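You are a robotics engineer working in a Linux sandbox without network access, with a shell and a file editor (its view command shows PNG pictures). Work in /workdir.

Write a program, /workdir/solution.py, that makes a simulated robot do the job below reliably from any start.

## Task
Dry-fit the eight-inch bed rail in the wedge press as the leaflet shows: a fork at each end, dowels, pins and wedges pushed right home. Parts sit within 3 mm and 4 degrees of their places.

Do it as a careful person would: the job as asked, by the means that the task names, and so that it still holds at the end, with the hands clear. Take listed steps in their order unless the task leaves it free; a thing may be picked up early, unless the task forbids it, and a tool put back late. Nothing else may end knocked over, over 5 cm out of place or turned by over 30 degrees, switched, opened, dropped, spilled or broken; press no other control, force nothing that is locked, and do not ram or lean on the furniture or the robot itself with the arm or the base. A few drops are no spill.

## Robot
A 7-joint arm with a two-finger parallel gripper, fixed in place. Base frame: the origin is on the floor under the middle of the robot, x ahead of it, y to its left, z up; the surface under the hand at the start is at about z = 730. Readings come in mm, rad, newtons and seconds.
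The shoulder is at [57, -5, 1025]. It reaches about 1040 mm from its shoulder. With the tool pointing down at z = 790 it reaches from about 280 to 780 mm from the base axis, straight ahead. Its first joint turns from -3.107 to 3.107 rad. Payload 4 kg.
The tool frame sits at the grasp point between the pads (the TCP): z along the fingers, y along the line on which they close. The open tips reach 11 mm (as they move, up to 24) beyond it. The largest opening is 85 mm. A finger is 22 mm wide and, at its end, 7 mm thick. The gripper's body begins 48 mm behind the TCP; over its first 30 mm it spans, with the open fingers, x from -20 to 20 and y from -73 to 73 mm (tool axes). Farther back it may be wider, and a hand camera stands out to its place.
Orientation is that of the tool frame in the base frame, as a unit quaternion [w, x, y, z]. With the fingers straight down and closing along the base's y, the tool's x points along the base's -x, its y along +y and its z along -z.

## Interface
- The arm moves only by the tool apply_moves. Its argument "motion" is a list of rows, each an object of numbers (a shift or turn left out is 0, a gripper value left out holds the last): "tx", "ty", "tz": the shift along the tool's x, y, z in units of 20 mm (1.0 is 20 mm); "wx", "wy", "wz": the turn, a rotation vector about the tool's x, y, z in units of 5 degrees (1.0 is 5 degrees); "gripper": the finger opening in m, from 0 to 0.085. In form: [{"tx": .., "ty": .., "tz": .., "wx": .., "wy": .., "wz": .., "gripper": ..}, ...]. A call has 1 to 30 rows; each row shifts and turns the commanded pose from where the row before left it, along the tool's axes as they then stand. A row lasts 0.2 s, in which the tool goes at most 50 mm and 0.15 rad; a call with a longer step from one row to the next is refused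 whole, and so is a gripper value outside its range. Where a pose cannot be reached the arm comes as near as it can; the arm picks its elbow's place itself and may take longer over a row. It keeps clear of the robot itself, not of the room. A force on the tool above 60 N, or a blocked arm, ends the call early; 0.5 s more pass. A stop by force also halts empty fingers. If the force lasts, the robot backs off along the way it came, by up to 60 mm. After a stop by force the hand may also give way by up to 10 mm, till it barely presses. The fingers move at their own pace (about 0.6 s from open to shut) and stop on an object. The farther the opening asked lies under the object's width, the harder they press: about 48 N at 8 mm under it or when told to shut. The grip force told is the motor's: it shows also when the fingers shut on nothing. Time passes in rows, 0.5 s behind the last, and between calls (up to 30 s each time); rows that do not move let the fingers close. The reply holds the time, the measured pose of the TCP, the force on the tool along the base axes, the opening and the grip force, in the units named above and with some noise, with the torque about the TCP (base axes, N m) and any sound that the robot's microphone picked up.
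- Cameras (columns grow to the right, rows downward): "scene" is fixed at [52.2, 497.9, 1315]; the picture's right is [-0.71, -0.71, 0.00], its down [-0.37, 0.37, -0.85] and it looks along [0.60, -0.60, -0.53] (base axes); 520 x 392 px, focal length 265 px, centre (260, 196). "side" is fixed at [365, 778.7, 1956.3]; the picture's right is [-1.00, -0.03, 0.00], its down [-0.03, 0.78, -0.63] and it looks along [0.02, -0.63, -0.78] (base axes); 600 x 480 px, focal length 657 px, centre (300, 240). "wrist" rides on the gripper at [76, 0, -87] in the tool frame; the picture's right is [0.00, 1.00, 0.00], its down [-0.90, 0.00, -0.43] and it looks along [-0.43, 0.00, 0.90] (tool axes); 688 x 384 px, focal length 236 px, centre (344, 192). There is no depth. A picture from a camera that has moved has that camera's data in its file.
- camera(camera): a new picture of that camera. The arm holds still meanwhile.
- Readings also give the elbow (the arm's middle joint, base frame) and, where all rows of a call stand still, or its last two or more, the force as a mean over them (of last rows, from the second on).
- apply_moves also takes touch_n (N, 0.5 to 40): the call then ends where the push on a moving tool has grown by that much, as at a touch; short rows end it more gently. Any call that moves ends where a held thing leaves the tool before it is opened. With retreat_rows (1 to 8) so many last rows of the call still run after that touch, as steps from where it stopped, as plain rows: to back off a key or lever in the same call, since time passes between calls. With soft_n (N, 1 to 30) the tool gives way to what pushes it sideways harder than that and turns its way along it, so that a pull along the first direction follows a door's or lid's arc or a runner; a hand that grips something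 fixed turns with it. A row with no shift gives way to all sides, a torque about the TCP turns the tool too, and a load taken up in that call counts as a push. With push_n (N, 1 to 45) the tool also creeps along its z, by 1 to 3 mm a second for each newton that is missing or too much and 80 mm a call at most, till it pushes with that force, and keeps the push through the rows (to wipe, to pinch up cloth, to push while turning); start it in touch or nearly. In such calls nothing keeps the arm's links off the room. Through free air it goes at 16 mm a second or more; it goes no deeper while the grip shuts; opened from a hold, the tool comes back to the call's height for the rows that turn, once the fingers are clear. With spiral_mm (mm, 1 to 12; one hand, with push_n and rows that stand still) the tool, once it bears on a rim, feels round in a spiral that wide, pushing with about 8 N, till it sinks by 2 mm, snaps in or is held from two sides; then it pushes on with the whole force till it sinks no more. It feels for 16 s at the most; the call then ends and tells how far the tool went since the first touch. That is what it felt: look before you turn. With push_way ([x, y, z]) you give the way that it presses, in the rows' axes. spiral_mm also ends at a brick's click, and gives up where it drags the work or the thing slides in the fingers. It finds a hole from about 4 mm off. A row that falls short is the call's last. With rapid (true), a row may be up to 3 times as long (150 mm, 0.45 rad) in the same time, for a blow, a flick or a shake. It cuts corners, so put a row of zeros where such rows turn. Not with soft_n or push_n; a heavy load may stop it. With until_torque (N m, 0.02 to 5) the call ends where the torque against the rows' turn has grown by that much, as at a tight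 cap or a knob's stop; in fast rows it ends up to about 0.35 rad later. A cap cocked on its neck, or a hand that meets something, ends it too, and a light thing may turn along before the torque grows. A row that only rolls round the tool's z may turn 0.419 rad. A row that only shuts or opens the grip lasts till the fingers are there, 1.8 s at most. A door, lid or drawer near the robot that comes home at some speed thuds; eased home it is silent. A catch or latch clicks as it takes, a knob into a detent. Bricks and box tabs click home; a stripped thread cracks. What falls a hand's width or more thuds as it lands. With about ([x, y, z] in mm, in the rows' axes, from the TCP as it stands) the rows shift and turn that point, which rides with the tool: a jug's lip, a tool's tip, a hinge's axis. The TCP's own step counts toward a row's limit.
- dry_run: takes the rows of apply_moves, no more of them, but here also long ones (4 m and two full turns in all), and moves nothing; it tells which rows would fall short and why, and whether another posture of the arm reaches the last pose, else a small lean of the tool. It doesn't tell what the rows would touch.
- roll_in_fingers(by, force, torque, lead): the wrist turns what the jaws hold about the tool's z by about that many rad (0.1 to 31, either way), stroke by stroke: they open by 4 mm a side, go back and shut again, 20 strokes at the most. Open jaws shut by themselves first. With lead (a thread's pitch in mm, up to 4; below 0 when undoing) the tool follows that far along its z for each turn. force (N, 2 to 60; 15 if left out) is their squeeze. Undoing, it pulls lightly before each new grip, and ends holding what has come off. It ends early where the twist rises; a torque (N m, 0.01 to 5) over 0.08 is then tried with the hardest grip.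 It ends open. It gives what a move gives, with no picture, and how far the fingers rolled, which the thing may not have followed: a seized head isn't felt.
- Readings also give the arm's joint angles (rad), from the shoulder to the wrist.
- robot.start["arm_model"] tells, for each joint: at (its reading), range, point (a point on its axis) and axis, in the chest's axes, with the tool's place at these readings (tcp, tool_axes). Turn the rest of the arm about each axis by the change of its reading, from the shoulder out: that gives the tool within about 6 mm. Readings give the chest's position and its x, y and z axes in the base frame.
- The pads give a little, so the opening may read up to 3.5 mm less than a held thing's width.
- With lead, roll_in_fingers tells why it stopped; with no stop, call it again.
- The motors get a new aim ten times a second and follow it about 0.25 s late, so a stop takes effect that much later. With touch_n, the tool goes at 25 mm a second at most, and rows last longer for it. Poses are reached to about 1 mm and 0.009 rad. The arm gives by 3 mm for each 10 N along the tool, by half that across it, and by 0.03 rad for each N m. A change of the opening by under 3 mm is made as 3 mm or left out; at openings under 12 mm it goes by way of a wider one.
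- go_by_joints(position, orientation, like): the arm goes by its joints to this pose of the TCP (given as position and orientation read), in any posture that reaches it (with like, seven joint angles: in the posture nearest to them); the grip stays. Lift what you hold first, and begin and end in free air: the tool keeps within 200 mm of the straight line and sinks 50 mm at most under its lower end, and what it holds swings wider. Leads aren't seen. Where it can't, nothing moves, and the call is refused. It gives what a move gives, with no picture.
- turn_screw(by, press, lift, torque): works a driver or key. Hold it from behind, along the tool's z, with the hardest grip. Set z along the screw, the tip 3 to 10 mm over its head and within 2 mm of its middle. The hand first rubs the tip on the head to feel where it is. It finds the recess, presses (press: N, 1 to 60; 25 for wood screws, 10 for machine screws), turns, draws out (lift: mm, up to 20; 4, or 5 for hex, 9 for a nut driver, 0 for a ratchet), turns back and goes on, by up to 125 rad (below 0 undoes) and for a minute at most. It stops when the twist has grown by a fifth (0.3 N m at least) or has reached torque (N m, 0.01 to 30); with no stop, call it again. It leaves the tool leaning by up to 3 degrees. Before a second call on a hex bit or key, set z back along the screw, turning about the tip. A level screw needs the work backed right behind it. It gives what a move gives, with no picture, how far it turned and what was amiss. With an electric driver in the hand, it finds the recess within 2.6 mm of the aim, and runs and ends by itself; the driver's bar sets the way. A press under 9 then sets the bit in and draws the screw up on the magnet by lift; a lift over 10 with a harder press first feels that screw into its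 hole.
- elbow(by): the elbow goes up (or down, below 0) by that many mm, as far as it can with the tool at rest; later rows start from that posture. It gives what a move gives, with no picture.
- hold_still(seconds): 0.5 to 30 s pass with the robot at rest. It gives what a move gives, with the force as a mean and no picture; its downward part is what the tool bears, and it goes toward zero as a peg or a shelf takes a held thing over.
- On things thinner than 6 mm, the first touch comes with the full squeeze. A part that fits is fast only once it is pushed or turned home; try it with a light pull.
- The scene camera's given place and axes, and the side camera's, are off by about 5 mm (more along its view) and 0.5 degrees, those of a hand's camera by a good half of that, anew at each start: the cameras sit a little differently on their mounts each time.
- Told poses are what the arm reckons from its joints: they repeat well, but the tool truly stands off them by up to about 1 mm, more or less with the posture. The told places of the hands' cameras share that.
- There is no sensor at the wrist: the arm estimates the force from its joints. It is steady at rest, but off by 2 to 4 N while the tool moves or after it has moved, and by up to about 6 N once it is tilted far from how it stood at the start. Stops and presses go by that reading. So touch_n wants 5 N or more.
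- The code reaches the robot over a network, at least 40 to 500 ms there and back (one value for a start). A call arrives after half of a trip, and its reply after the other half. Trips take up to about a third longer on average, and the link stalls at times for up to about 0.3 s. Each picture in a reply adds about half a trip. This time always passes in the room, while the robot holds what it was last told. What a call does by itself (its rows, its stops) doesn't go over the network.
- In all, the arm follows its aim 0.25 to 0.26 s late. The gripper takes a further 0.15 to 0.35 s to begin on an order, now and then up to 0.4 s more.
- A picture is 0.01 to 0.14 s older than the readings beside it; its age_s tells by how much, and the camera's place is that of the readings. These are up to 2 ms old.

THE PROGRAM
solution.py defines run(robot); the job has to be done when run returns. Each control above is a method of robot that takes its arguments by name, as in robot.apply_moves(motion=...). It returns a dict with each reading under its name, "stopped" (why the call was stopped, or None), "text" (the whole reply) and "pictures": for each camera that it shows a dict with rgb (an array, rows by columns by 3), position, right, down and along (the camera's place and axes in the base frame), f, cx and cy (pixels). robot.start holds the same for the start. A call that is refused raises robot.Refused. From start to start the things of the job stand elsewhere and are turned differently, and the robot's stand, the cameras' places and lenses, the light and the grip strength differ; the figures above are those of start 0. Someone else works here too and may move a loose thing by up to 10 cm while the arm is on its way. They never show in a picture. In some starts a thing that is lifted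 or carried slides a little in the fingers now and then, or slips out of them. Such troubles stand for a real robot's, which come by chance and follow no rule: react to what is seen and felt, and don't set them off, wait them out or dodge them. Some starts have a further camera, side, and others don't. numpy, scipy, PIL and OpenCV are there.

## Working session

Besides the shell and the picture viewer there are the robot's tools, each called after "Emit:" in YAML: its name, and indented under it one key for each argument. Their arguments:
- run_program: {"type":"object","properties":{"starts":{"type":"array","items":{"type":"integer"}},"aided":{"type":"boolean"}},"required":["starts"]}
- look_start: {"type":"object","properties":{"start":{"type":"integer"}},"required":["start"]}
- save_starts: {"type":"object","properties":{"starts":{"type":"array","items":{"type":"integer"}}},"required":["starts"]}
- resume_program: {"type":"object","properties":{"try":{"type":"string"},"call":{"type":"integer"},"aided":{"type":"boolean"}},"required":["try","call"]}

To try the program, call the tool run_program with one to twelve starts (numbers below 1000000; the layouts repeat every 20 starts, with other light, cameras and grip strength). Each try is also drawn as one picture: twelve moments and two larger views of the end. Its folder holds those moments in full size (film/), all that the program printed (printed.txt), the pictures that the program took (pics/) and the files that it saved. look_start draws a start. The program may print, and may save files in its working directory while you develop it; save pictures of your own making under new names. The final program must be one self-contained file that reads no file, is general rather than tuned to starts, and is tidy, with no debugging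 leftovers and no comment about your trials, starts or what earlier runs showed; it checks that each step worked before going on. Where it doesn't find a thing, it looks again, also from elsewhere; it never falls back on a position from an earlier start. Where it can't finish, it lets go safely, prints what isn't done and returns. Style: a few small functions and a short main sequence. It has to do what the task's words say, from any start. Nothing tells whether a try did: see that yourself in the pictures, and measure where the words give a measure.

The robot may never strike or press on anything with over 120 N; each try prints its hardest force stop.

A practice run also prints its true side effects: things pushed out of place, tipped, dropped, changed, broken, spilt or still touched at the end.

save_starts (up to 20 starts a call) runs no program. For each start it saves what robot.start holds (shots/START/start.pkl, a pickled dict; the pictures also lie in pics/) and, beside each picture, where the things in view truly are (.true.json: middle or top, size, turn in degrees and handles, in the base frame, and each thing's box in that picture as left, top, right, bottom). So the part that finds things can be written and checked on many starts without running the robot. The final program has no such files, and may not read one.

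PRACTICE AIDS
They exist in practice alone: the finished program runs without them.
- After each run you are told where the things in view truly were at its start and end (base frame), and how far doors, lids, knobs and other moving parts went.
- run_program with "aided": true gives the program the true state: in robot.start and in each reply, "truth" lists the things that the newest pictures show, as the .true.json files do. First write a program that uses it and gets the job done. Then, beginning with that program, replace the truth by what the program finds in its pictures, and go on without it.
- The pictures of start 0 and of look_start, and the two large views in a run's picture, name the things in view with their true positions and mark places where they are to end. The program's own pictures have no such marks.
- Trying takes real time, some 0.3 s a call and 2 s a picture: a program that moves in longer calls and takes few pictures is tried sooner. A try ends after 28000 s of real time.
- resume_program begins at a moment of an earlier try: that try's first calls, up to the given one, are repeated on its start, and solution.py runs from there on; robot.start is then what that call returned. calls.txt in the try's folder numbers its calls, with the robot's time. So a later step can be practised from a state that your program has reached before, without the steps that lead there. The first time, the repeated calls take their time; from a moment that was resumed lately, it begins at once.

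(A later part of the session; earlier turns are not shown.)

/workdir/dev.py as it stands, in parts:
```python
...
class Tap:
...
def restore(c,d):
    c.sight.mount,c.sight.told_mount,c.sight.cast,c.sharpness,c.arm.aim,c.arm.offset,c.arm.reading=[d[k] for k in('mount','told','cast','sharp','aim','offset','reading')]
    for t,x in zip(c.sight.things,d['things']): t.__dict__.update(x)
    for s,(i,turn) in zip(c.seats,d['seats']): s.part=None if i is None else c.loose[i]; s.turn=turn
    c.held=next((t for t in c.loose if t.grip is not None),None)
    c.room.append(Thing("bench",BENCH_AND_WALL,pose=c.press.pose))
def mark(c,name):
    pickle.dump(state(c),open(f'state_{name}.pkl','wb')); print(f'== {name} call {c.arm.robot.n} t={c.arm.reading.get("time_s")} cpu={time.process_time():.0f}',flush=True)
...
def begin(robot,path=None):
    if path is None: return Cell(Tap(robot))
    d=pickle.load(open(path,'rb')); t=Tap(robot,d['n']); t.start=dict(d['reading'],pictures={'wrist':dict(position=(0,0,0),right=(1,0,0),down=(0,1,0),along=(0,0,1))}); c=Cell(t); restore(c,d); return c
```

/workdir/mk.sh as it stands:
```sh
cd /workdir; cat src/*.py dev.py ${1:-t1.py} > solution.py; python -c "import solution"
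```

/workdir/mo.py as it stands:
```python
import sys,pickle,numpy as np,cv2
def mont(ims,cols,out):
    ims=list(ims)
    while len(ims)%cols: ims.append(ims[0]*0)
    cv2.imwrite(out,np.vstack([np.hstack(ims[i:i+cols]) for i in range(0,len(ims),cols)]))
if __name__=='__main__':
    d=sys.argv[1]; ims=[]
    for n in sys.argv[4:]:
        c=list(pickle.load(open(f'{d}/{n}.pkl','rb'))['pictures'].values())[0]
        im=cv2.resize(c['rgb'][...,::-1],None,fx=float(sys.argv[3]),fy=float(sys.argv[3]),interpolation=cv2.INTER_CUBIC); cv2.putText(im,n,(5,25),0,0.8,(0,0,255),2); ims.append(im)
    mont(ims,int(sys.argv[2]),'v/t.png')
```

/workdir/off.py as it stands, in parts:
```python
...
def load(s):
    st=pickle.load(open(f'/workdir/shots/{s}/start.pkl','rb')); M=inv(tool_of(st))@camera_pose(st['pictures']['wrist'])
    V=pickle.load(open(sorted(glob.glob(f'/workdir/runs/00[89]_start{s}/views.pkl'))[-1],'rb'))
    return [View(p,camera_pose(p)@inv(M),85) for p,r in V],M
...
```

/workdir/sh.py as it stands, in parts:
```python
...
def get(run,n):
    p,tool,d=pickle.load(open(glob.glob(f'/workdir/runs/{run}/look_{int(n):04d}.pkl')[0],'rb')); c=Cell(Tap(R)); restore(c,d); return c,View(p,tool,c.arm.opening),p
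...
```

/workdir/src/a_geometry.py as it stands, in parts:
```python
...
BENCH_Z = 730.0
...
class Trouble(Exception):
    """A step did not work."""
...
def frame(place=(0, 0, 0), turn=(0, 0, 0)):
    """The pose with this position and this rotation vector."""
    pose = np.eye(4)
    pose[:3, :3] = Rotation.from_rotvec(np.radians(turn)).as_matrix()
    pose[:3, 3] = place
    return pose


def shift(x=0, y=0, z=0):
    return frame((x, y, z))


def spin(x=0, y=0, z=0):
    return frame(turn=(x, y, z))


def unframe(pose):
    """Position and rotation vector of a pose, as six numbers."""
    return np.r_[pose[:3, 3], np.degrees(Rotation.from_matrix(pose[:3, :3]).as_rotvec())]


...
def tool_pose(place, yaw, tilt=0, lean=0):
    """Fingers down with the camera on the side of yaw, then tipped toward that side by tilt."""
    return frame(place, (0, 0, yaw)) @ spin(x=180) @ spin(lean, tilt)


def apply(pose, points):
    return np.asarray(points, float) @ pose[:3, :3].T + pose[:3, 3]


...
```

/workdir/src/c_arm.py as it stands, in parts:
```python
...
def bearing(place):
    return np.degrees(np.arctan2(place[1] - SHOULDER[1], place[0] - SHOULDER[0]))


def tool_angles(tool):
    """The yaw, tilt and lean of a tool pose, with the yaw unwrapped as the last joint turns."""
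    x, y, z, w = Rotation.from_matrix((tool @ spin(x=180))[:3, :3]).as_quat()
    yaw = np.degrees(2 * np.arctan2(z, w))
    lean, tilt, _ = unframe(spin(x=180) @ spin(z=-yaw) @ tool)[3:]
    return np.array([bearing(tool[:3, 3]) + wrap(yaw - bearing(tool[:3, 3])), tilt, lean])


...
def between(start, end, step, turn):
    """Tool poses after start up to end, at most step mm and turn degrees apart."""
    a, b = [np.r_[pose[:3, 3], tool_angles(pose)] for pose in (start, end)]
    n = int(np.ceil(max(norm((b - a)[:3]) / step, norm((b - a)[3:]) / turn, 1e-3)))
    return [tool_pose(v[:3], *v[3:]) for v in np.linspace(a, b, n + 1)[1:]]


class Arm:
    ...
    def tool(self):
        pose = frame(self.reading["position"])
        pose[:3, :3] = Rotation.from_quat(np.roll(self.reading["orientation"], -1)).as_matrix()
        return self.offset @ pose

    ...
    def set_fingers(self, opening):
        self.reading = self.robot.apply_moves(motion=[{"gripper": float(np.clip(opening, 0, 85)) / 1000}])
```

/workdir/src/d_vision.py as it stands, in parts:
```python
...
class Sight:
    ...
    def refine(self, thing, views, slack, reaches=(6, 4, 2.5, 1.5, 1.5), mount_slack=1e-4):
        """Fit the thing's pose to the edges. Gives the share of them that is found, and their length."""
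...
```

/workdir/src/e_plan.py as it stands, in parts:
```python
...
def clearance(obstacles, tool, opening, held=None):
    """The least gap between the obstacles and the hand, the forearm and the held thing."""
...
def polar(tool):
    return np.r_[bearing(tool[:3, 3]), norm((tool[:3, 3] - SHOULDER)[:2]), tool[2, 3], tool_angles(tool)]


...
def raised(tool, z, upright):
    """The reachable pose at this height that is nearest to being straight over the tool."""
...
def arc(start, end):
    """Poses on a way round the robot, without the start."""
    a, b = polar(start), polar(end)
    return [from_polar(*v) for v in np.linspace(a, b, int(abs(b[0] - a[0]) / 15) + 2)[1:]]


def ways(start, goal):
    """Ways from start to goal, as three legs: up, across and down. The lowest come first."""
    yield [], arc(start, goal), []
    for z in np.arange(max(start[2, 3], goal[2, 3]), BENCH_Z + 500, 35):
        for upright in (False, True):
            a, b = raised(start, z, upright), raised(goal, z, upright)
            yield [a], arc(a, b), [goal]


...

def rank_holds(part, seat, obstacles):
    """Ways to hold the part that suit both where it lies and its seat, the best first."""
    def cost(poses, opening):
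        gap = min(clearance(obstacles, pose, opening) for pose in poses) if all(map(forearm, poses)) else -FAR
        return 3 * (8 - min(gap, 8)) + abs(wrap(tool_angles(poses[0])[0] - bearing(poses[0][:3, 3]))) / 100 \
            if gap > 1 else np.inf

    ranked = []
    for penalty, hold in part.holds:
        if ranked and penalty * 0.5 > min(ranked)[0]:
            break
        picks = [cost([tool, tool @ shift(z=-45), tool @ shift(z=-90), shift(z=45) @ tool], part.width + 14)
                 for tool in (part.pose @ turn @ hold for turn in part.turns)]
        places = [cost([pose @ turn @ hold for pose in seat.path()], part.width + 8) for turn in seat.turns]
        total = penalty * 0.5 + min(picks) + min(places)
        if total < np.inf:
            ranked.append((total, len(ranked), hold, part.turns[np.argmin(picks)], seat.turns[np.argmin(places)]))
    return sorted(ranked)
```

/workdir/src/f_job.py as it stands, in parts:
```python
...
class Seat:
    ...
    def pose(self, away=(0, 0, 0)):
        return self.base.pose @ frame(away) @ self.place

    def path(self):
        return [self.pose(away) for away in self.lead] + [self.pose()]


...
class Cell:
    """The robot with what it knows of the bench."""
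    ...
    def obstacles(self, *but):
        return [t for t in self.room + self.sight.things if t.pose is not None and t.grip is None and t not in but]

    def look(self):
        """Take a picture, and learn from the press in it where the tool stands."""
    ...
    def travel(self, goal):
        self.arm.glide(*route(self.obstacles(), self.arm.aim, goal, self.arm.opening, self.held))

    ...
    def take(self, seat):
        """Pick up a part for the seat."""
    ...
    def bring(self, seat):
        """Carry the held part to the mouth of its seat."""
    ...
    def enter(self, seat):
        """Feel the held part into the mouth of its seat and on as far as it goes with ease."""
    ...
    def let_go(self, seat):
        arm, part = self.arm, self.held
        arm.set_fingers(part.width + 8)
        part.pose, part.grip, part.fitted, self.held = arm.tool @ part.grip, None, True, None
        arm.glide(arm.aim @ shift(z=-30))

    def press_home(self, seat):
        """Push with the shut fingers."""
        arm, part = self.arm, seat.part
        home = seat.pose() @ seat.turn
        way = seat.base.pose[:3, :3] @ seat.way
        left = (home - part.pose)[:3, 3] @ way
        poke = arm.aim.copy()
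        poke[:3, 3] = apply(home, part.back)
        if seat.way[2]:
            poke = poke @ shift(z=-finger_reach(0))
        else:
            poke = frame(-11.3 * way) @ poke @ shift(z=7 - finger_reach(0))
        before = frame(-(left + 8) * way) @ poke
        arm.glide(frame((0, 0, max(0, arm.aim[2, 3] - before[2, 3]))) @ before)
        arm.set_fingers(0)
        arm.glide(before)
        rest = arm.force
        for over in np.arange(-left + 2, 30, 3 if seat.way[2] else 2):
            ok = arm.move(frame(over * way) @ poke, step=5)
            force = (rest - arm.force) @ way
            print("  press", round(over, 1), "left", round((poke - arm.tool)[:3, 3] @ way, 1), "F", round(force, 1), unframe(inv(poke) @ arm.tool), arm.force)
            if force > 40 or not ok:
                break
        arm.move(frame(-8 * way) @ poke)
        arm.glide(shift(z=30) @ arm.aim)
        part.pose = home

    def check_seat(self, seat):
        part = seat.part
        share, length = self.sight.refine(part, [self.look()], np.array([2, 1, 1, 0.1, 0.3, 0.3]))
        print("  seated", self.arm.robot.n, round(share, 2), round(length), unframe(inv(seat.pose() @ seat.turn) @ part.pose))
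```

View /workdir/v/t.png

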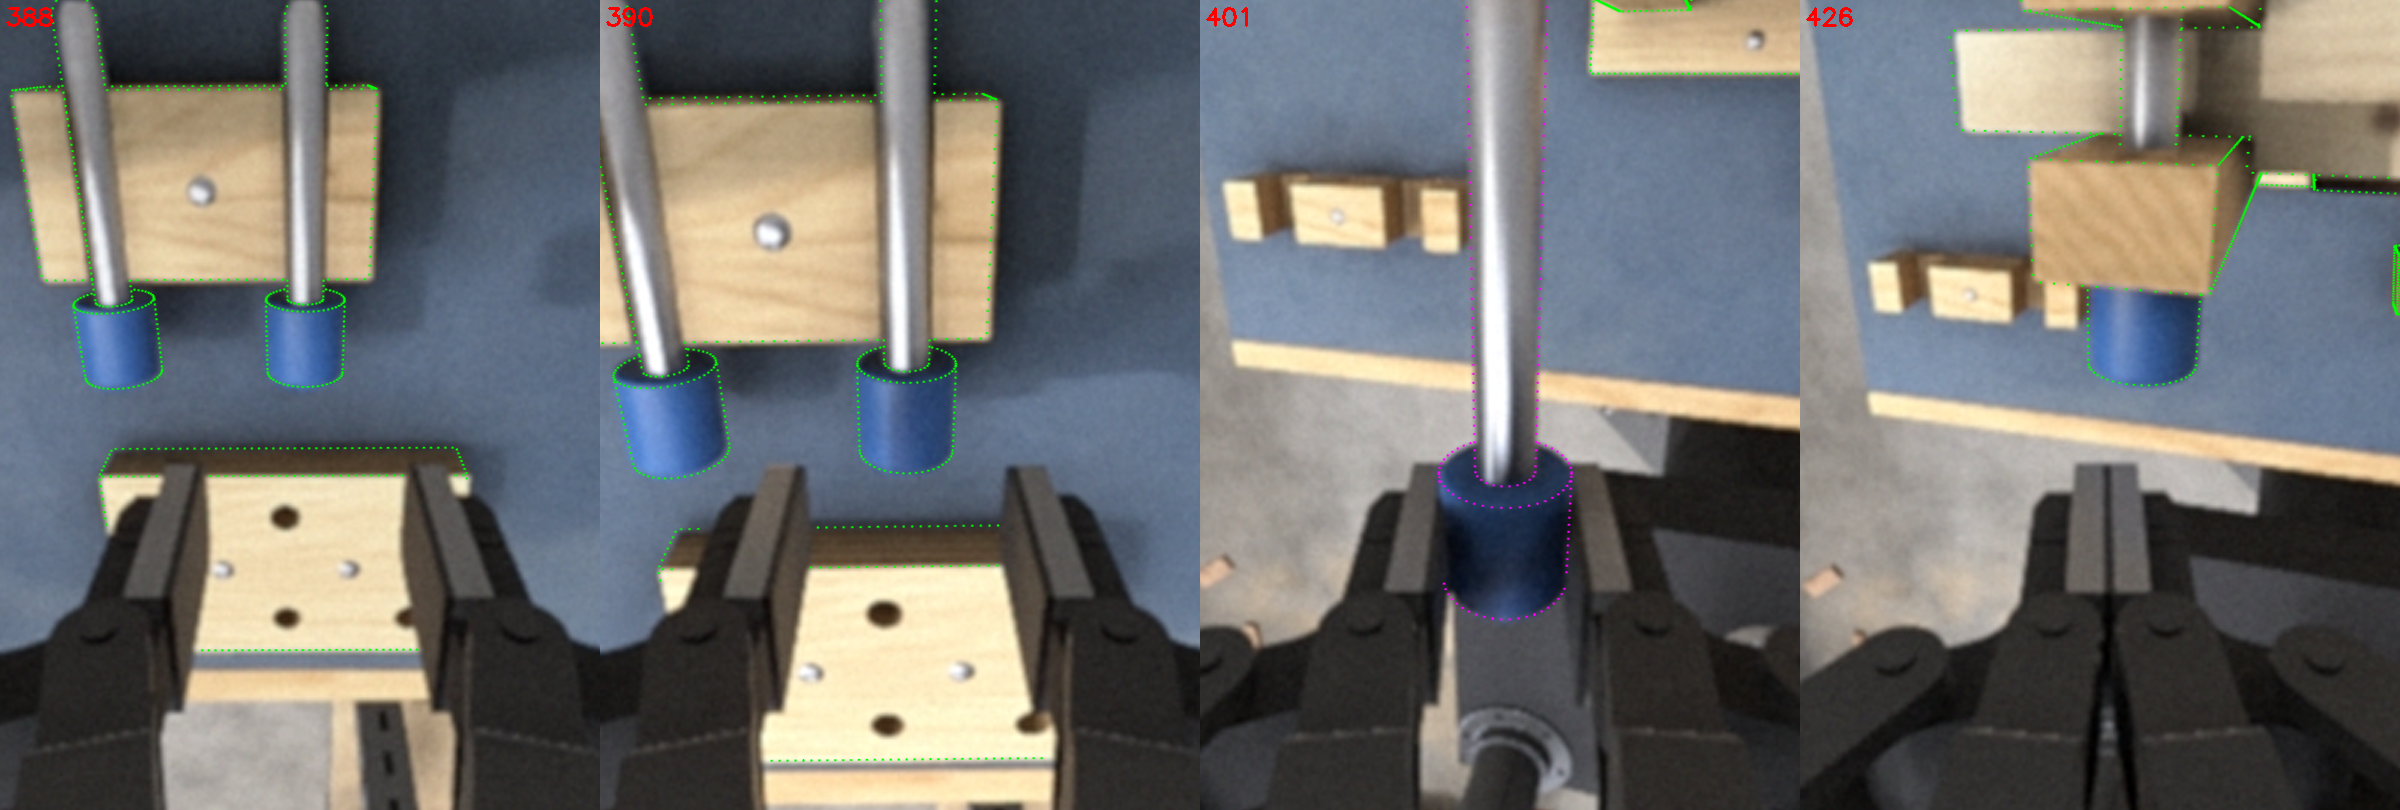

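```bash
cd /workdir; cat > o10.py <<'E'
from sh import *
c=Cell(Tap(R)); restore(c,pickle.load(open('runs/017_start0/state_13.pkl','rb')))
s=c.seats[13]; P=inv(c.press.pose)
for part in c.parts['wedge']:
    print('wedge',unframe(P@part.pose))
    rk=rank_holds(part,s,c.obstacles(part))
    for r in rk:
        t=part.pose@r[3]@r[2]; print(r[0],tool_angles(t),[round(clearance(c.obstacles(part),t@shift(z=-d),46),1) for d in (0,45,90)],[round(clearance(c.obstacles(part),p@r[4]@r[2],40),1) for p in s.path()])
part=c.parts['wedge'][0]; r=rank_holds(part,s,c.obstacles(part))[0]; goal=part.pose@r[3]@r[2]@shift(z=-90)
obs=c.obstacles()
print(clearance(obs,c.arm.aim,46),clearance(obs,goal,46),polar(c.arm.aim),polar(goal))
for up,ac,dn in ways(c.arm.aim,goal):
    ps=[c.arm.aim]+up+ac+dn
    print([round(min(clearance(obs,p,46) for p in between(a,b,14,4)),1) for a,b in zip(ps,ps[1:])],polar(ps[1]))
E
python o10.py
```

```text
wedge [-145.15  112.39   -0.28    0.     -0.    161.09]
15.958741256762707 [-108.93   -0.03   -0.09] [np.float64(7.4), np.float64(10.6), np.float64(10.6)] [30.0, 30.0, np.float64(3.7)]
16.9253678765958 [71.07  0.03  0.09] [np.float64(7.4), np.float64(10.6), np.float64(10.6)] [30.0, 30.0, np.float64(3.7)]
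28.125189080690472 [-108.94  -10.03   -0.09] [np.float64(6.0), np.float64(12.6), np.float64(16.7)] [30.0, 30.0, np.float64(2.7)]
29.105755821516812 [71.06 10.03  0.09] [np.float64(6.0), np.float64(12.6), np.float64(13.6)] [30.0, 30.0, np.float64(2.7)]
37.8232603253202 [-108.95  -20.03   -0.09] [np.float64(4.8), np.float64(24.7), 30.0] [30.0, 30.0, np.float64(2.3)]
38.81725955841763 [71.05 20.03  0.09] [np.float64(4.8), np.float64(16.3), np.float64(16.3)] [30.0, 30.0, np.float64(2.3)]
46.02219552705864 [-108.96  -30.03   -0.09] [np.float64(3.9), 30.0, 30.0] [30.0, 30.0, np.float64(2.2)]
47.028707928075285 [71.04 30.03  0.09] [np.float64(3.9), 30.0, 30.0] [30.0, 30.0, np.float64(2.2)]
wedge [65.43 99.05 -0.35 -0.    0.    8.13]
32.73129380275296 [98.11  0.07  0.06] [np.float64(1.9), np.float64(4.8), np.float64(5.8)] [30.0, 30.0, np.float64(3.7)]
33.21743110918356 [-81.89  -0.07  -0.06] [np.float64(1.9), np.float64(4.8), np.float64(5.8)] [30.0, 30.0, np.float64(3.7)]
35.77348580836565 [98.11 -9.93  0.06] [np.float64(3.6), np.float64(4.3), np.float64(5.6)] [30.0, 30.0, np.float64(2.7)]
36.27578259818009 [-81.89   9.93  -0.06] [np.float64(3.6), np.float64(4.3), np.float64(5.6)] [30.0, 30.0, np.float64(2.7)]
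39.81074712802872 [ 98.12 -19.93   0.06] [np.float64(4.8), np.float64(4.9), np.float64(4.3)] [30.0, 30.0, np.float64(2.3)]
40.32868687926658 [-81.88  19.93  -0.06] [np.float64(4.8), np.float64(4.9), np.float64(4.3)] [30.0, 30.0, np.float64(2.3)]
46.46402688944722 [ 98.13 -29.93   0.07] [np.float64(3.8), np.float64(4.4), np.float64(7.5)] [30.0, 30.0, np.float64(2.2)]
12.217860839051742 10.584472257664618 [ -34.75  408.56 1049.08    0.03   -0.32  -15.11] [ -37.77  365.93  847.7  -108.93   -0.03   -0.09]
[np.float64(-5.9)] [ -37.77  365.93  847.7  -108.93   -0.03   -0.09]
[np.float64(12.2), np.float64(11.6), np.float64(-6.0)] [ -34.75  408.56 1049.08    0.03   -0.32  -15.11]
[np.float64(13.7), np.float64(14.8), np.float64(-6.0)] [ -34.75  408.56 1049.08    0.03   -0.     -0.  ]
[np.float64(16.4), 30.0, np.float64(-6.0)] [ -34.75  408.56 1084.08    0.03   -0.32  -15.11]
[np.float64(20.2), 30.0, np.float64(-6.0)] [ -34.75  408.56 1084.08    0.03   -0.     -0.  ]
[np.float64(15.8), 30.0, np.float64(-6.0)] [ -34.75  408.56 1119.08    0.03   -0.32  -15.11]
[np.float64(18.5), 30.0, np.float64(-6.0)] [ -34.75  408.56 1119.08    0.03   -0.     -0.  ]
[np.float64(16.0), 30.0, np.float64(-6.0)] [ -34.75  408.56 1154.08    0.03   -0.32  -15.11]
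[np.float64(17.7), 30.0, np.float64(-6.0)] [ -34.75  408.56 1154.08    0.03   -0.     -0.  ]
[np.float64(15.8), 30.0, np.float64(-6.0)] [ -34.75  408.56 1189.08    0.03   -0.32  -15.11]
[np.float64(17.1), 30.0, np.float64(-6.0)] [ -34.75  408.56 1189.08    0.03   -0.     -0.  ]
[np.float64(15.9), 30.0, np.float64(-6.0)] [ -34.75  408.56 1224.08    0.03   -0.32  -15.11]
[np.float64(16.9), 30.0, np.float64(-6.0)] [ -34.75  408.56 1224.08    0.03   -0.     -0.  ]
```

```bash
cd /workdir; python - <<'E'
p='/workdir/src/e_plan.py'; s=open(p).read()
a=s.index("def ways(start"); b=s.index("def rank_holds")
s=s[:a]+'''def climbs(tool, z):
    """Ways from the tool up to this height: straight, or after a step aside."""
    steps = [(0, 0)] + [(distance, angle) for distance in (25, 60) for angle in (180, 135, -135, 90, -90, 45, -45, 0)]
    for distance, angle in steps:
        aside = frame(apply(spin(z=bearing(tool[:3, 3]) + angle), (distance, 0, 0))) @ tool
        for upright in (False, True):
            yield [tool, aside, raised(aside, z, upright)]


def route(obstacles, start, goal, opening, held=None):
    """Poses that lead the hand clear of the obstacles, as low as may be."""
    def gap(pose):
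        return clearance(obstacles, pose, opening, held)

    def clear(poses, need):
        steps = [p for a, b in zip(poses, poses[1:]) for p in between(a, b, 14, 4)]
        return all(gap(pose) > need for k in (7, 3, 5, 1, 6, 2, 4, 0) for pose in steps[k::8])

    def climb(tool, z, margin):
        need = min(margin, gap(tool) - 1)
        return next((way for way in climbs(tool, z) if gap(way[-1]) > margin and clear(way, need)), None)

    for margin in (20, 12, 6, 3):
        if clear([start] + arc(start, goal), margin):
            return arc(start, goal)
        for z in np.arange(max(start[2, 3], goal[2, 3]), BENCH_Z + 500, 35):
            up = climb(start, z, margin)
            down = up and climb(goal, z, margin)
            if down and clear(up[-1:] + arc(up[-1], down[-1]), margin):
                return up + up[-1:] + arc(up[-1], down[-1]) + down[::-1]
    raise Trouble("there is no clear way for the arm")


'''+s[b:]
open(p,'w').write(s)
E
cat > o10.py <<'E'
from sh import *
c=Cell(Tap(R)); restore(c,pickle.load(open('runs/017_start0/state_13.pkl','rb')))
s=c.seats[13]
for part in c.parts['wedge']:
    r=rank_holds(part,s,c.obstacles(part))[0]; goal=part.pose@r[3]@r[2]@shift(z=-90)
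    obs=c.obstacles(); t=time.time()
    for i in range(50): clearance(obs,goal,46)
    print((time.time()-t)/50); t=time.time()
    for p in route(obs,c.arm.aim,goal,46): print(polar(p))
    print(time.time()-t)
E
python o10.py; grep -n "fitted.pkl" o*.py | head; python -c "
import pickle;d=pickle.load(open('/workdir/fitted.pkl','rb'));print(type(d),list(d)[:3]);print({k:type(v) for k,v in d[0].items()} if isinstance(d[0],dict) else [type(x) for x in d[0]])"
```

```text
0.0030000877380371095
[ -34.75  408.56 1049.08    0.03   -0.32  -15.11]
[ -34.75  383.56 1049.08    0.03   -0.32  -15.11]
[ -34.75  383.56 1049.08    0.03   -0.32  -15.11]
[ -34.75  383.56 1049.08    0.03   -0.32  -15.11]
[ -37.77  305.93 1049.08 -108.93   -0.03   -0.09]
[ -37.77  305.93 1049.08 -108.93   -0.03   -0.09]
[ -37.77  305.93  847.7  -108.93   -0.03   -0.09]
[ -37.77  365.93  847.7  -108.93   -0.03   -0.09]
0.17703628540039062
0.003015456199645996
[ -34.75  408.56 1049.08    0.03   -0.32  -15.11]
[ -34.75  383.56 1049.08    0.03   -0.32  -15.11]
[ -34.75  383.56 1049.08    0.03   -0.32  -15.11]
[ -34.75  383.56 1049.08    0.03   -0.32  -15.11]
[ -22.2   357.65 1049.08   32.72   -0.19  -10.05]
[  -9.65  331.74 1049.08   65.41   -0.06   -4.99]
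[   2.9   305.84 1049.08   98.11    0.07    0.06]
[   2.9   305.84 1049.08   98.11    0.07    0.06]
[  2.9  305.84 847.86  98.11   0.07   0.06]
[  2.9  305.84 847.86  98.11   0.07   0.06]
0.10891103744506836
o1.py:12:pickle.dump(out,open('fitted.pkl','wb'))
o3.py:2:F=pickle.load(open('fitted.pkl','rb')); rng=np.random.default_rng(0); D={}
o4.py:2:F=pickle.load(open('fitted.pkl','rb'))
o5.py:2:F=pickle.load(open('fitted.pkl','rb')); s=8
o7.py:2:F=pickle.load(open('fitted.pkl','rb')); ims=[]
o8.py:2:F=pickle.load(open('fitted.pkl','rb'))
<class 'dict'> [0, 1, 2]
[<class 'numpy.ndarray'>, <class 'list'>]
```

```bash
cd /workdir; cat > t1.py <<'E'
def run(robot):
    c=begin(robot,'/workdir/runs/017_start0/state_13.pkl'); a=c.arm; a.aim=a.tool
    # side look at the pin at x=-173
    for y in (31,-31):
        eye=c.press.pose@tool_pose((-173-35,y,273+55),180,-10)
        c.travel(eye); c.look(); print('side',a.robot.n)
    for i,s in list(enumerate(c.seats))[13:]:
        c.take(s); c.bring(s); mark(c,f'{i}m'); c.enter(s); mark(c,f'{i}e'); c.let_go(s)
        if s.kind in('pin','wedge'): c.press_home(s)
        c.check_seat(s); mark(c,i+1)
E
sed -i 's/force > 40 or not ok/force > 26 or not ok/' src/f_job.py; sh mk.sh
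```

```text
(no output)
```

Emit:
resume_program:
  try: "017_start0"
  call: 465

```text
start 0: the program ran to its end; ended at 901 s after 77 calls; force stops 0; side effects: none; picture: runs/018_start0/film.png
truly, at the start (base frame, mm): wide cherry board middle [445.0, 296.0, 805.0], turned 0.0 degrees; narrow cherry board middle [445.0, 224.0, 773.0], turned 0.0 degrees; shouldered batten middle [268.0, -85.0, 741.0], turned -90.0 degrees; walnut fork middle [396.0, -468.0, 782.0], turned 128.0 degrees; steel pin middle [445.0, -344.0, 755.0], turned -90.0 degrees; red wedge middle [371.0, -20.0, 740.0], turned 98.0 degrees; walnut fork middle [484.0, -497.0, 782.0], turned -67.0 degrees; steel pin middle [445.0, -397.0, 755.0], turned -90.0 degrees; red wedge middle [361.0, -191.0, 740.0], turned -109.0 degrees; fluted dowel middle [298.0, -346.0, 756.0], turned -90.0 degrees; fluted dowel middle [298.0, -390.0, 756.0], turned -90.0 degrees; fluted dowel middle [298.0, -434.0, 756.0], turned -90.0 degrees; fluted dowel middle [342.0, -346.0, 756.0], turned -90.0 degrees; fluted dowel middle [342.0, -390.0, 756.0], turned -90.0 degrees; fluted dowel middle [342.0, -434.0, 756.0], turned -90.0 degrees
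truly, at the end (base frame, mm): wide cherry board middle [467.0, -65.0, 815.0], turned -90.0 degrees; narrow cherry board middle [467.0, -64.0, 916.0], turned -90.0 degrees; shouldered batten middle [466.0, -66.0, 976.0], turned -90.0 degrees; walnut fork middle [467.0, 64.0, 913.0], turned -91.0 degrees; steel pin middle [460.0, -238.0, 1003.0], turned 90.0 degrees; red wedge middle [467.0, -233.0, 997.0], turned -90.0 degrees; walnut fork middle [467.0, -194.0, 913.0], turned -90.0 degrees; steel pin middle [460.0, 108.0, 1003.0], turned 89.0 degrees; red wedge middle [467.0, 103.0, 997.0], turned 90.0 degrees; rail leaflet middle [641.0, -476.0, 863.0], turned -91.0 degrees
  0.59  0.06  0.27 -0.08]
        reg [ 0.56 -0.32 -0.48  0.    0.02 -0.01]
   sees wedge 0.93 295 [-0.26 -0.   -0.02  0.    0.    0.07]
        miss [ 0.56 -0.1   0.38  0.09  0.27  0.  ]
        reg [ 0.79 -0.21 -0.55  0.    0.02 -0.01]
   sees wedge 0.86 357 [ 0.06 -0.15 -0.02  0.    0.   -0.06]
  shut 31.9 47.6 [-0.6  1.3 -1.4]
        reg [ 0.73 -0.26 -0.24  0.01  0.01 -0.01]
   grip 514 0.45 444 [ 0.22 -0.01] free 0.53 [-1.44  0.13 -0.97  0.    0.34 -0.03] 31.9 [-0.6  1.3 -1.4]
        miss [ 0.07 -0.02 -0.25 -0.1   0.27 -0.05]
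        miss [-0.27 -0.19  0.44  0.09  0.18 -0.03]
        reg [ 0.76 -0.35 -0.44  0.01  0.02 -0.01]
   grip 517 0.51 395 [0.06 0.01] free 0.74 [-0.62  0.08  0.05  0.   -0.3   0.01] 31.9 [ 0.6  0.5 -1.6]
        miss [-0.43  0.08 -0.86  0.13 -0.   -0.2 ]
        reg [ 0.14  0.37  0.03  0.   -0.    0.01]
   grip 520 0.46 393 [-0.23  0.01] free 0.64 [-1.54 -0.29 -0.85  0.   -0.29 -0.  ] 31.9 [ 1.   0.  -0.7]
        miss [-0.51 -0.66 -0.79  0.05  0.13 -0.18]
        reg [ 0.13  0.07  0.01  0.   -0.    0.  ]
   grip 522 0.39 444 [-0.1  0. ] free 0.59 [-1.77 -0.08 -2.16  0.   -1.24 -0.01] 31.9 [0.2 0.2 0.3]
  mouth [ 0.51 -0.34  1.25 -0.11 -0.15  0.12]
== 14m call 522 t=876.9 cpu=4
  in [0 0] [-3.2   0.06  0.73 -0.07  0.11  0.27] [ 1.3  0.4 -5.5] stopped in row 3: the force on
== 14e call 524 t=882.4 cpu=4
        miss [ 0.53  0.12 -0.85  0.16  0.21 -0.16]
        miss [ 0.95  0.   -0.4   0.03 -0.1  -0.11]
        miss [-0.03 -0.41  0.54  0.1  -0.04  0.45]
  press -2.2 left 2.5 F 1.5 [ 2.46  0.25  0.69  0.11 -0.02 -0.03] [ 0.3 -0.7 -0.7]
  press -0.2 left 1.0 F 1.5 [ 0.96  0.35  0.48  0.11 -0.02 -0.03] [ 0.3 -0.7 -0.2]
  press 1.8 left 0.9 F 5.2 [0.86 0.45 0.38 0.11 0.3  0.05] [ 0.9 -4.4  0. ]
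  press 3.8 left 0.8 F 7.2 [0.76 0.45 0.38 0.19 0.38 0.22] [ 1.2 -6.4 -0.1]
  press 5.8 left 0.7 F 11.3 [0.66 0.55 0.28 0.27 0.63 0.22] [  2.1 -10.5  -0.1]
  press 7.8 left 0.7 F 13.6 [0.66 0.55 0.28 0.27 0.79 0.38] [  2.6 -12.8   0. ]
  press 9.8 left 0.6 F 16.9 [0.56 0.65 0.18 0.27 0.95 0.46] [  2.2 -16.1  -0.2]
  press 11.8 left 0.6 F 20.8 [0.56 0.75 0.18 0.27 1.11 0.7 ] [  4.6 -20.   -0.2]
  press 13.8 left 0.5 F 23.8 [0.46 0.75 0.08 0.27 1.27 0.7 ] [  4.5 -23.   -0.1]
  press 15.8 left 0.5 F 26.1 [ 0.46  0.85 -0.02  0.27  1.44  0.87] [  5.1 -25.3  -0.2]
        miss [-0.26  0.17 -0.06  0.03  0.06 -0.13]
        reg [ 0.05  0.12  0.01  0.   -0.    0.  ]
  seated 542 1.0 5 [ 0.44  0.   -0.14  0.   -0.01  0.  ]
== 15 call 542 t=900.6 cpu=4
```

```bash
cd /workdir; grep -E "^(side|==|  hold|  mouth|  in|  press|  seated|  shut|   grip|   sees)" runs/018_start0/printed.txt | cut -c1-135 | head -32; n=$(grep side runs/018_start0/printed.txt | awk '{print $2}' | tr '\n' ' '); set -- $n; python sh.py 018_start0 3 4 244,0,444,270 $1r $2r 520 522
```

```text
side 467
side 469
  hold 15.958741256762707 [-108.93   -0.03   -0.09]
   sees wedge 0.84 296 [-0.05  0.18 -0.02 -0.   -0.   -0.  ]
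   sees wedge 0.8 357 [-0.05  0.09 -0.05 -0.   -0.    0.03]
  shut 31.9 47.7 [-0.7  0.9 -1.1]
   grip 477 0.67 443 [-0.31 -0.01] free 0.77 [-0.81 -0.33 -0.9   0.    0.09  0.  ] 31.9 [-0.7  0.9 -1.1]
   grip 480 0.74 392 [-0.05 -0.01] free 0.78 [-0.83 -0.07 -0.87  0.    0.05 -0.  ] 31.9 [ 0.6  1.1 -3.1]
   grip 483 0.68 392 [ 0.2  -0.04] free 0.66 [-1.06  0.31 -1.05 -0.   -0.02 -0.03] 31.9 [ 0.1  0.9 -0.2]
   grip 485 0.64 394 [ 0.08 -0.02] free 0.62 [-1.2   0.2  -1.35  0.    0.46 -0.  ] 31.9 [ 0.4 -0.2 -1.1]
  mouth [ 0.19 -0.12 -0.2   0.07  0.14 -0.09]
== 13m call 485 t=821.4 cpu=3
  in [0 0] [ 4.27 -0.43  0.67 -0.07 -0.08  0.11] [ 0.4  1.8 -2.8] stopped in row 3: the force on
== 13e call 487 t=826.7 cpu=3
  press -2.3 left 2.4 F 0.4 [ 2.42  0.08  0.05 -0.05  0.06 -0.06] [-0.3  1.8  0.3]
  press -0.3 left 0.7 F 0.0 [ 0.72 -0.13 -0.05 -0.05  0.06 -0.06] [1.4 1.4 0. ]
  press 1.7 left 0.6 F 4.1 [ 0.62 -0.13 -0.05 -0.05  0.39 -0.3 ] [ 2.   5.5 -0.2]
  press 3.7 left 0.5 F 6.3 [ 0.52 -0.23 -0.15 -0.05  0.39 -0.38] [ 2.2  7.7 -0.2]
  press 5.7 left 0.5 F 9.6 [ 0.52 -0.23 -0.15 -0.05  0.71 -0.55] [ 1.1 11.   0. ]
  press 7.7 left 0.4 F 13.0 [ 0.42 -0.23 -0.25 -0.14  0.79 -0.55] [ 2.9 14.4 -0.1]
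  press 9.7 left 0.3 F 15.2 [ 0.32 -0.33 -0.25 -0.14  0.95 -0.55] [ 3.  16.6  0. ]
  press 11.7 left 0.3 F 18.2 [ 0.32 -0.33 -0.25 -0.22  1.03 -0.71] [ 1.9 19.6 -0.1]
  press 13.7 left 0.2 F 21.3 [ 0.22 -0.43 -0.35 -0.3   1.28 -0.87] [ 3.9 22.7 -0.1]
  press 15.7 left 0.1 F 24.1 [ 0.12 -0.53 -0.35 -0.38  1.36 -1.03] [ 2.7 25.5  0.1]
  press 17.7 left 0.1 F 26.3 [ 0.12 -0.63 -0.45 -0.38  1.52 -1.03] [ 3.1 27.7  0. ]
  seated 506 1.0 5 [ 0.61  0.   -0.2   0.   -0.02  0.  ]
== 14 call 506 t=845.4 cpu=3
  hold 32.61132165355205 [98.11  0.07  0.06]
   sees wedge 0.93 295 [-0.26 -0.   -0.02  0.    0.    0.07]
   sees wedge 0.86 357 [ 0.06 -0.15 -0.02  0.    0.   -0.06]
  shut 31.9 47.6 [-0.6  1.3 -1.4]
   grip 514 0.45 444 [ 0.22 -0.01] free 0.53 [-1.44  0.13 -0.97  0.    0.34 -0.03] 31.9 [-0.6  1.3 -1.4]
```

View /workdir/v/t.png

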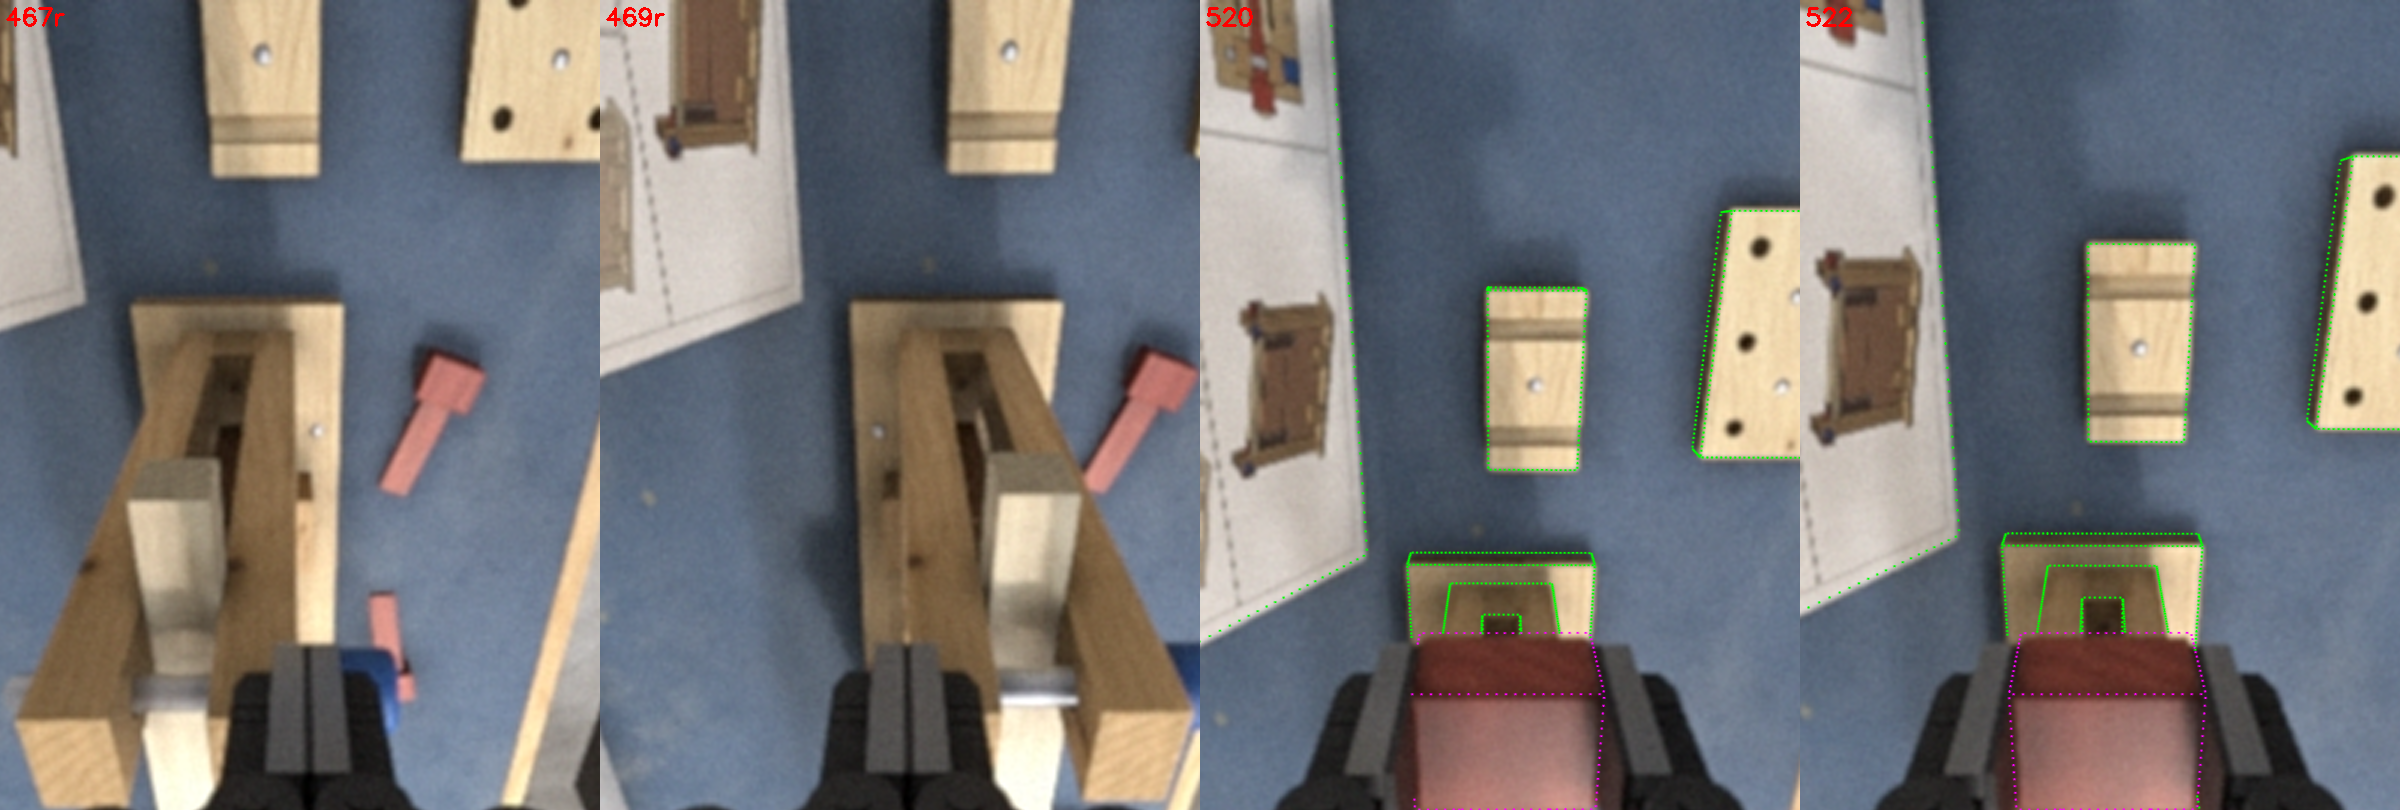

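```bash
cd /workdir; cat > o10.py <<'E'
from sh import *
for n in (390,431):
    c,v,p=get('017_start0',n)
    for t in c.parts['pin']:
        if not t.fitted:
            print(c.sight.refine(t,[v],np.array([3,3,0.4,0.01,2,3])),t.centre,unframe(inv(c.cradle.pose)@t.pose))
print(c.press.pose)
E
python o10.py; cat > t1.py <<'E'
def run(robot):
    c=begin(robot,'/workdir/runs/018_start0/state_15.pkl'); a=c.arm; a.aim=a.tool
    a.set_fingers(60)
    for x,y,yaw in ((-173+30,31,180),(-173+30,-31,180),(173-30,31,0),(173-30,-31,0)):
        eye=c.press.pose@tool_pose((x,y,273+60),yaw,0)
        c.travel(eye); c.look(); print('side',a.robot.n)
E
sh mk.sh
```

```text
(np.float64(0.6037123669526668), np.float64(283.682268909003)) [ 445.76 -396.24  753.57] [-27.01  29.6   25.17  -0.14   0.14  90.89]
(np.float64(0.6107208798745741), np.float64(372.4978396192723)) [ 445.78 -342.63  754.15] [26.47 29.69 25.6  -0.31  0.31 91.17]
(np.float64(0.5912112536089986), np.float64(298.8900899838426)) [ 446.14 -343.07  754.17] [26.19 29.34 25.57 -0.39  0.4  90.83]
[[  0.    -1.     0.   466.43]
 [  1.     0.    -0.   -64.72]
 [  0.     0.     1.   728.9 ]
 [  0.     0.     0.     1.  ]]
```

Emit:
resume_program:
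  try: "018_start0"
  call: 542

```text
start 0: the program ran to its end; ended at 923 s after 10 calls; force stops 0; side effects: none; picture: runs/019_start0/film.png
truly, at the start (base frame, mm): wide cherry board middle [445.0, 296.0, 805.0], turned 0.0 degrees; narrow cherry board middle [445.0, 224.0, 773.0], turned 0.0 degrees; shouldered batten middle [268.0, -85.0, 741.0], turned -90.0 degrees; walnut fork middle [396.0, -468.0, 782.0], turned 128.0 degrees; steel pin middle [445.0, -344.0, 755.0], turned -90.0 degrees; red wedge middle [371.0, -20.0, 740.0], turned 98.0 degrees; walnut fork middle [484.0, -497.0, 782.0], turned -67.0 degrees; steel pin middle [445.0, -397.0, 755.0], turned -90.0 degrees; red wedge middle [361.0, -191.0, 740.0], turned -109.0 degrees; fluted dowel middle [298.0, -346.0, 756.0], turned -90.0 degrees; fluted dowel middle [298.0, -390.0, 756.0], turned -90.0 degrees; fluted dowel middle [298.0, -434.0, 756.0], turned -90.0 degrees; fluted dowel middle [342.0, -346.0, 756.0], turned -90.0 degrees; fluted dowel middle [342.0, -390.0, 756.0], turned -90.0 degrees; fluted dowel middle [342.0, -434.0, 756.0], turned -90.0 degrees
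truly, at the end (base frame, mm): wide cherry board middle [467.0, -65.0, 815.0], turned -90.0 degrees; narrow cherry board middle [467.0, -64.0, 916.0], turned -90.0 degrees; shouldered batten middle [466.0, -66.0, 976.0], turned -90.0 degrees; walnut fork middle [467.0, 64.0, 913.0], turned -91.0 degrees; steel pin middle [460.0, -238.0, 1003.0], turned 90.0 degrees; red wedge middle [467.0, -233.0, 997.0], turned -90.0 degrees; walnut fork middle [467.0, -194.0, 913.0], turned -90.0 degrees; steel pin middle [460.0, 108.0, 1003.0], turned 89.0 degrees; red wedge middle [467.0, 103.0, 997.0], turned 90.0 degrees
        miss [-0.47 -0.46 -0.32 -0.27 -0.12  0.37]
        reg [ 0.4   0.12 -0.17 -0.01 -0.   -0.  ]
side 545
        miss [ 0.09 -0.24 -0.12 -0.04 -0.16 -0.02]
        reg [ 0.8  -0.01  0.1  -0.01 -0.01 -0.  ]
side 547
        miss [ 0.61  0.95  0.96  0.34 -0.12 -0.01]
        reg [ 0.41  0.2  -0.08  0.01 -0.    0.  ]
side 550
        miss [-0.29 -0.7  -0.33  0.24 -0.05  0.16]
        reg [ 0.57 -0.   -0.08  0.01 -0.    0.  ]
side 552
```

```bash
cd /workdir; python sh.py 019_start0 4 4 264,110,424,290 545r 547r 550r 550
```

```text
(no output)
```

View /workdir/v/t.png

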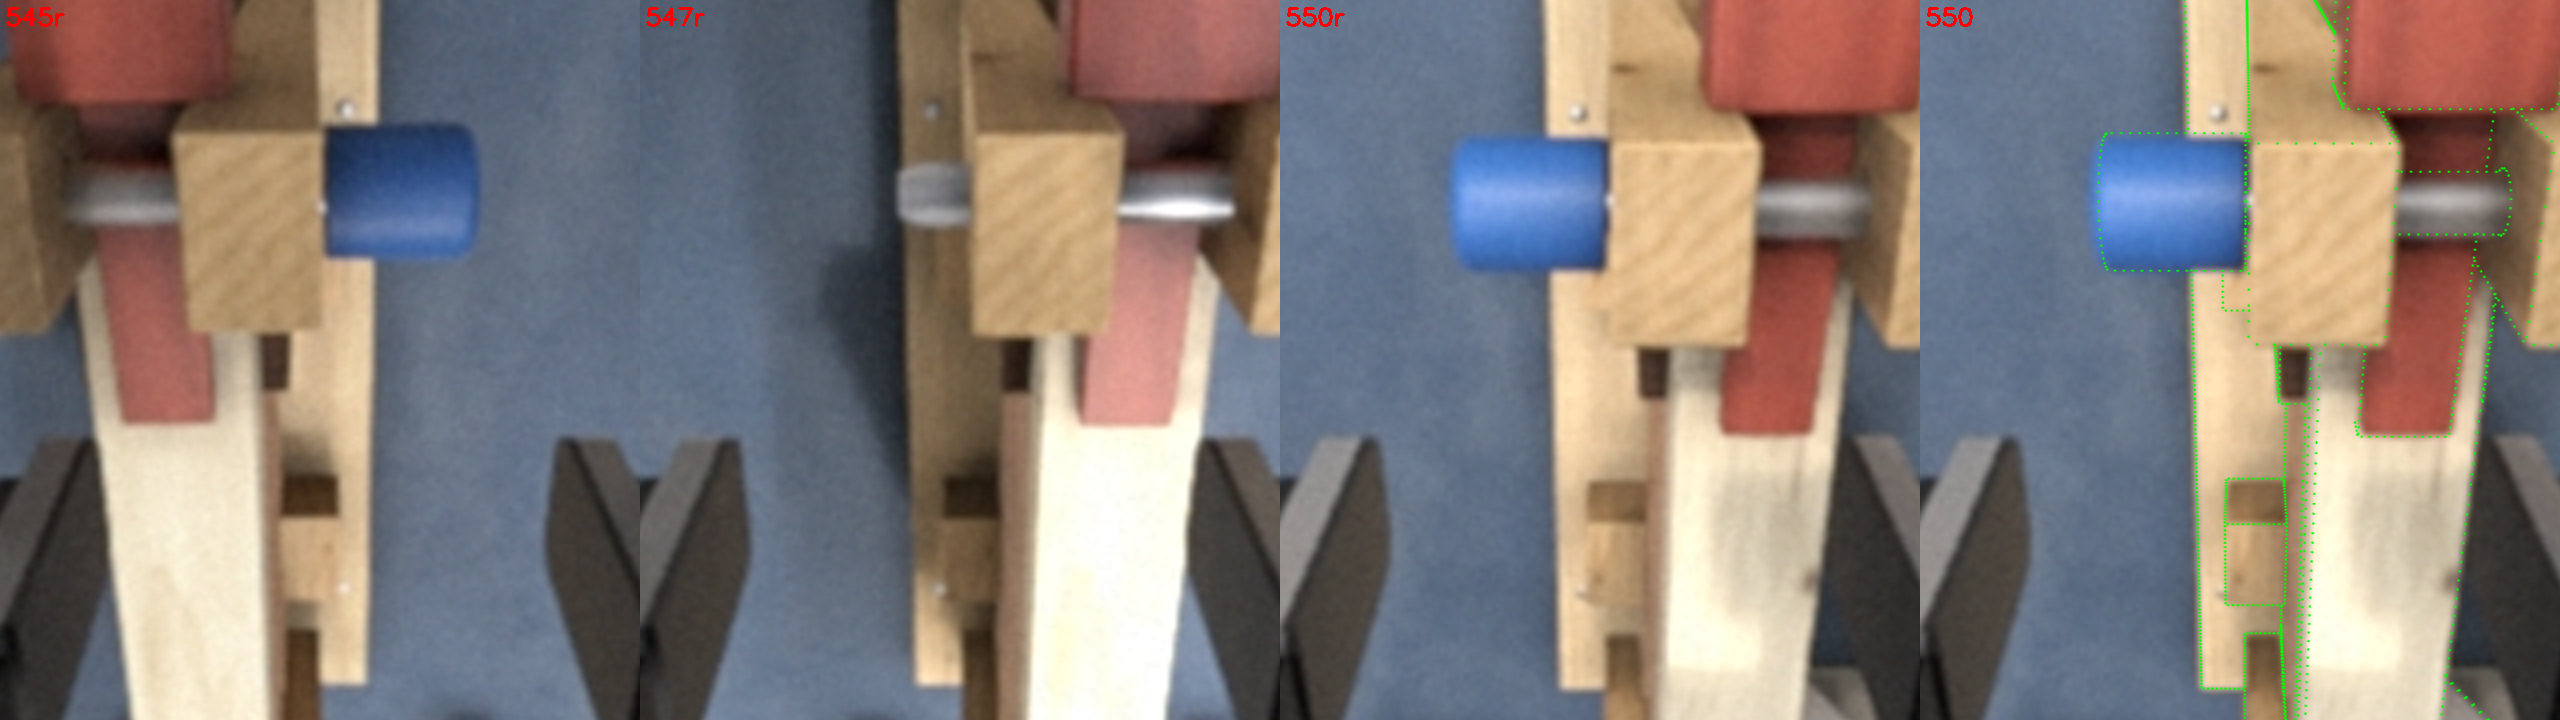

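```bash
cd /workdir; ls -t v | head -60 | tr '\n' ' '; cat rect.py | head -30; ls runs/00[3-7]_start0/pics | head -50 | tr '\n' ' '
```

```text
t.png leaf22_raw.png leaf22.png leaf21_raw.png leaf21.png leaf20_raw.png leaf20.png leaf12_raw.png leaf12.png leaf11_raw.png leaf11.png leaf10_raw.png leaf10.png leaf02_raw.png leaf02.png leaf01_raw.png leaf01.png leaf00_raw.png leaf00.png leaf_raw.png leaf.png m_side1.png m_side0.png m_scene1.png m_scene0.png import pickle,numpy as np,cv2
def proj(c,P):
    d=P-c['position']; z=d@c['along']
    return np.stack([c['cx']+c['f']*(d@c['right'])/z, c['cy']+c['f']*(d@c['down'])/z],-1)
c0=np.array([641,-476,863.]); up=np.array([0.57,0,0.82]); rt=np.array([-0.017,-1,0])
S=4
u,v=np.meshgrid(np.arange(-230,230,1/S),np.arange(170,-170,-1/S))
P=c0+u[...,None]*rt+v[...,None]*up
for n in ['leaf','leaf00','leaf01','leaf02','leaf10','leaf11','leaf12','leaf20','leaf21','leaf22']:
    c=pickle.load(open(f'runs/003_start0/{n}.pkl','rb'))['pictures']['wrist']
    m=proj(c,P).astype(np.float32)
    cv2.imwrite(f'v/{n}.png',cv2.remap(c['rgb'][...,::-1],m[...,0],m[...,1],cv2.INTER_CUBIC))
    cv2.imwrite(f'v/{n}_raw.png',cv2.resize(c['rgb'][::-1,::-1,::-1],None,fx=2.6,fy=2.6,interpolation=cv2.INTER_CUBIC))
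runs/003_start0/pics: 000_scene.json 000_scene.png 000_side.json 000_side.png 000_wrist.json 000_wrist.png 002_wrist.json 002_wrist.png 004_wrist.json 004_wrist.png 007_wrist.json 007_wrist.png 009_wrist.json 009_wrist.png 011_wrist.json 011_wrist.png 014_wrist.json 014_wrist.png 016_wrist.json 016_wrist.png 019_wrist.json 019_wrist.png 021_wrist.json 021_wrist.png 023_wrist.json 023_wrist.png  runs/004_start0/pics: 000_scene.json 000_scene.png 000_side.json 000_side.png 000_wrist.json 000_wrist.png 002_wrist.json 002_wrist.png 004_wrist.json 004_wrist.png 007_wrist.json 007_wrist.png 009_wrist.json 009_wrist.png 011_wrist.json 011_wrist.png 014_wrist.json 014_wrist.png 016_wrist.json 016_wrist.png 019_wrist.json 
```

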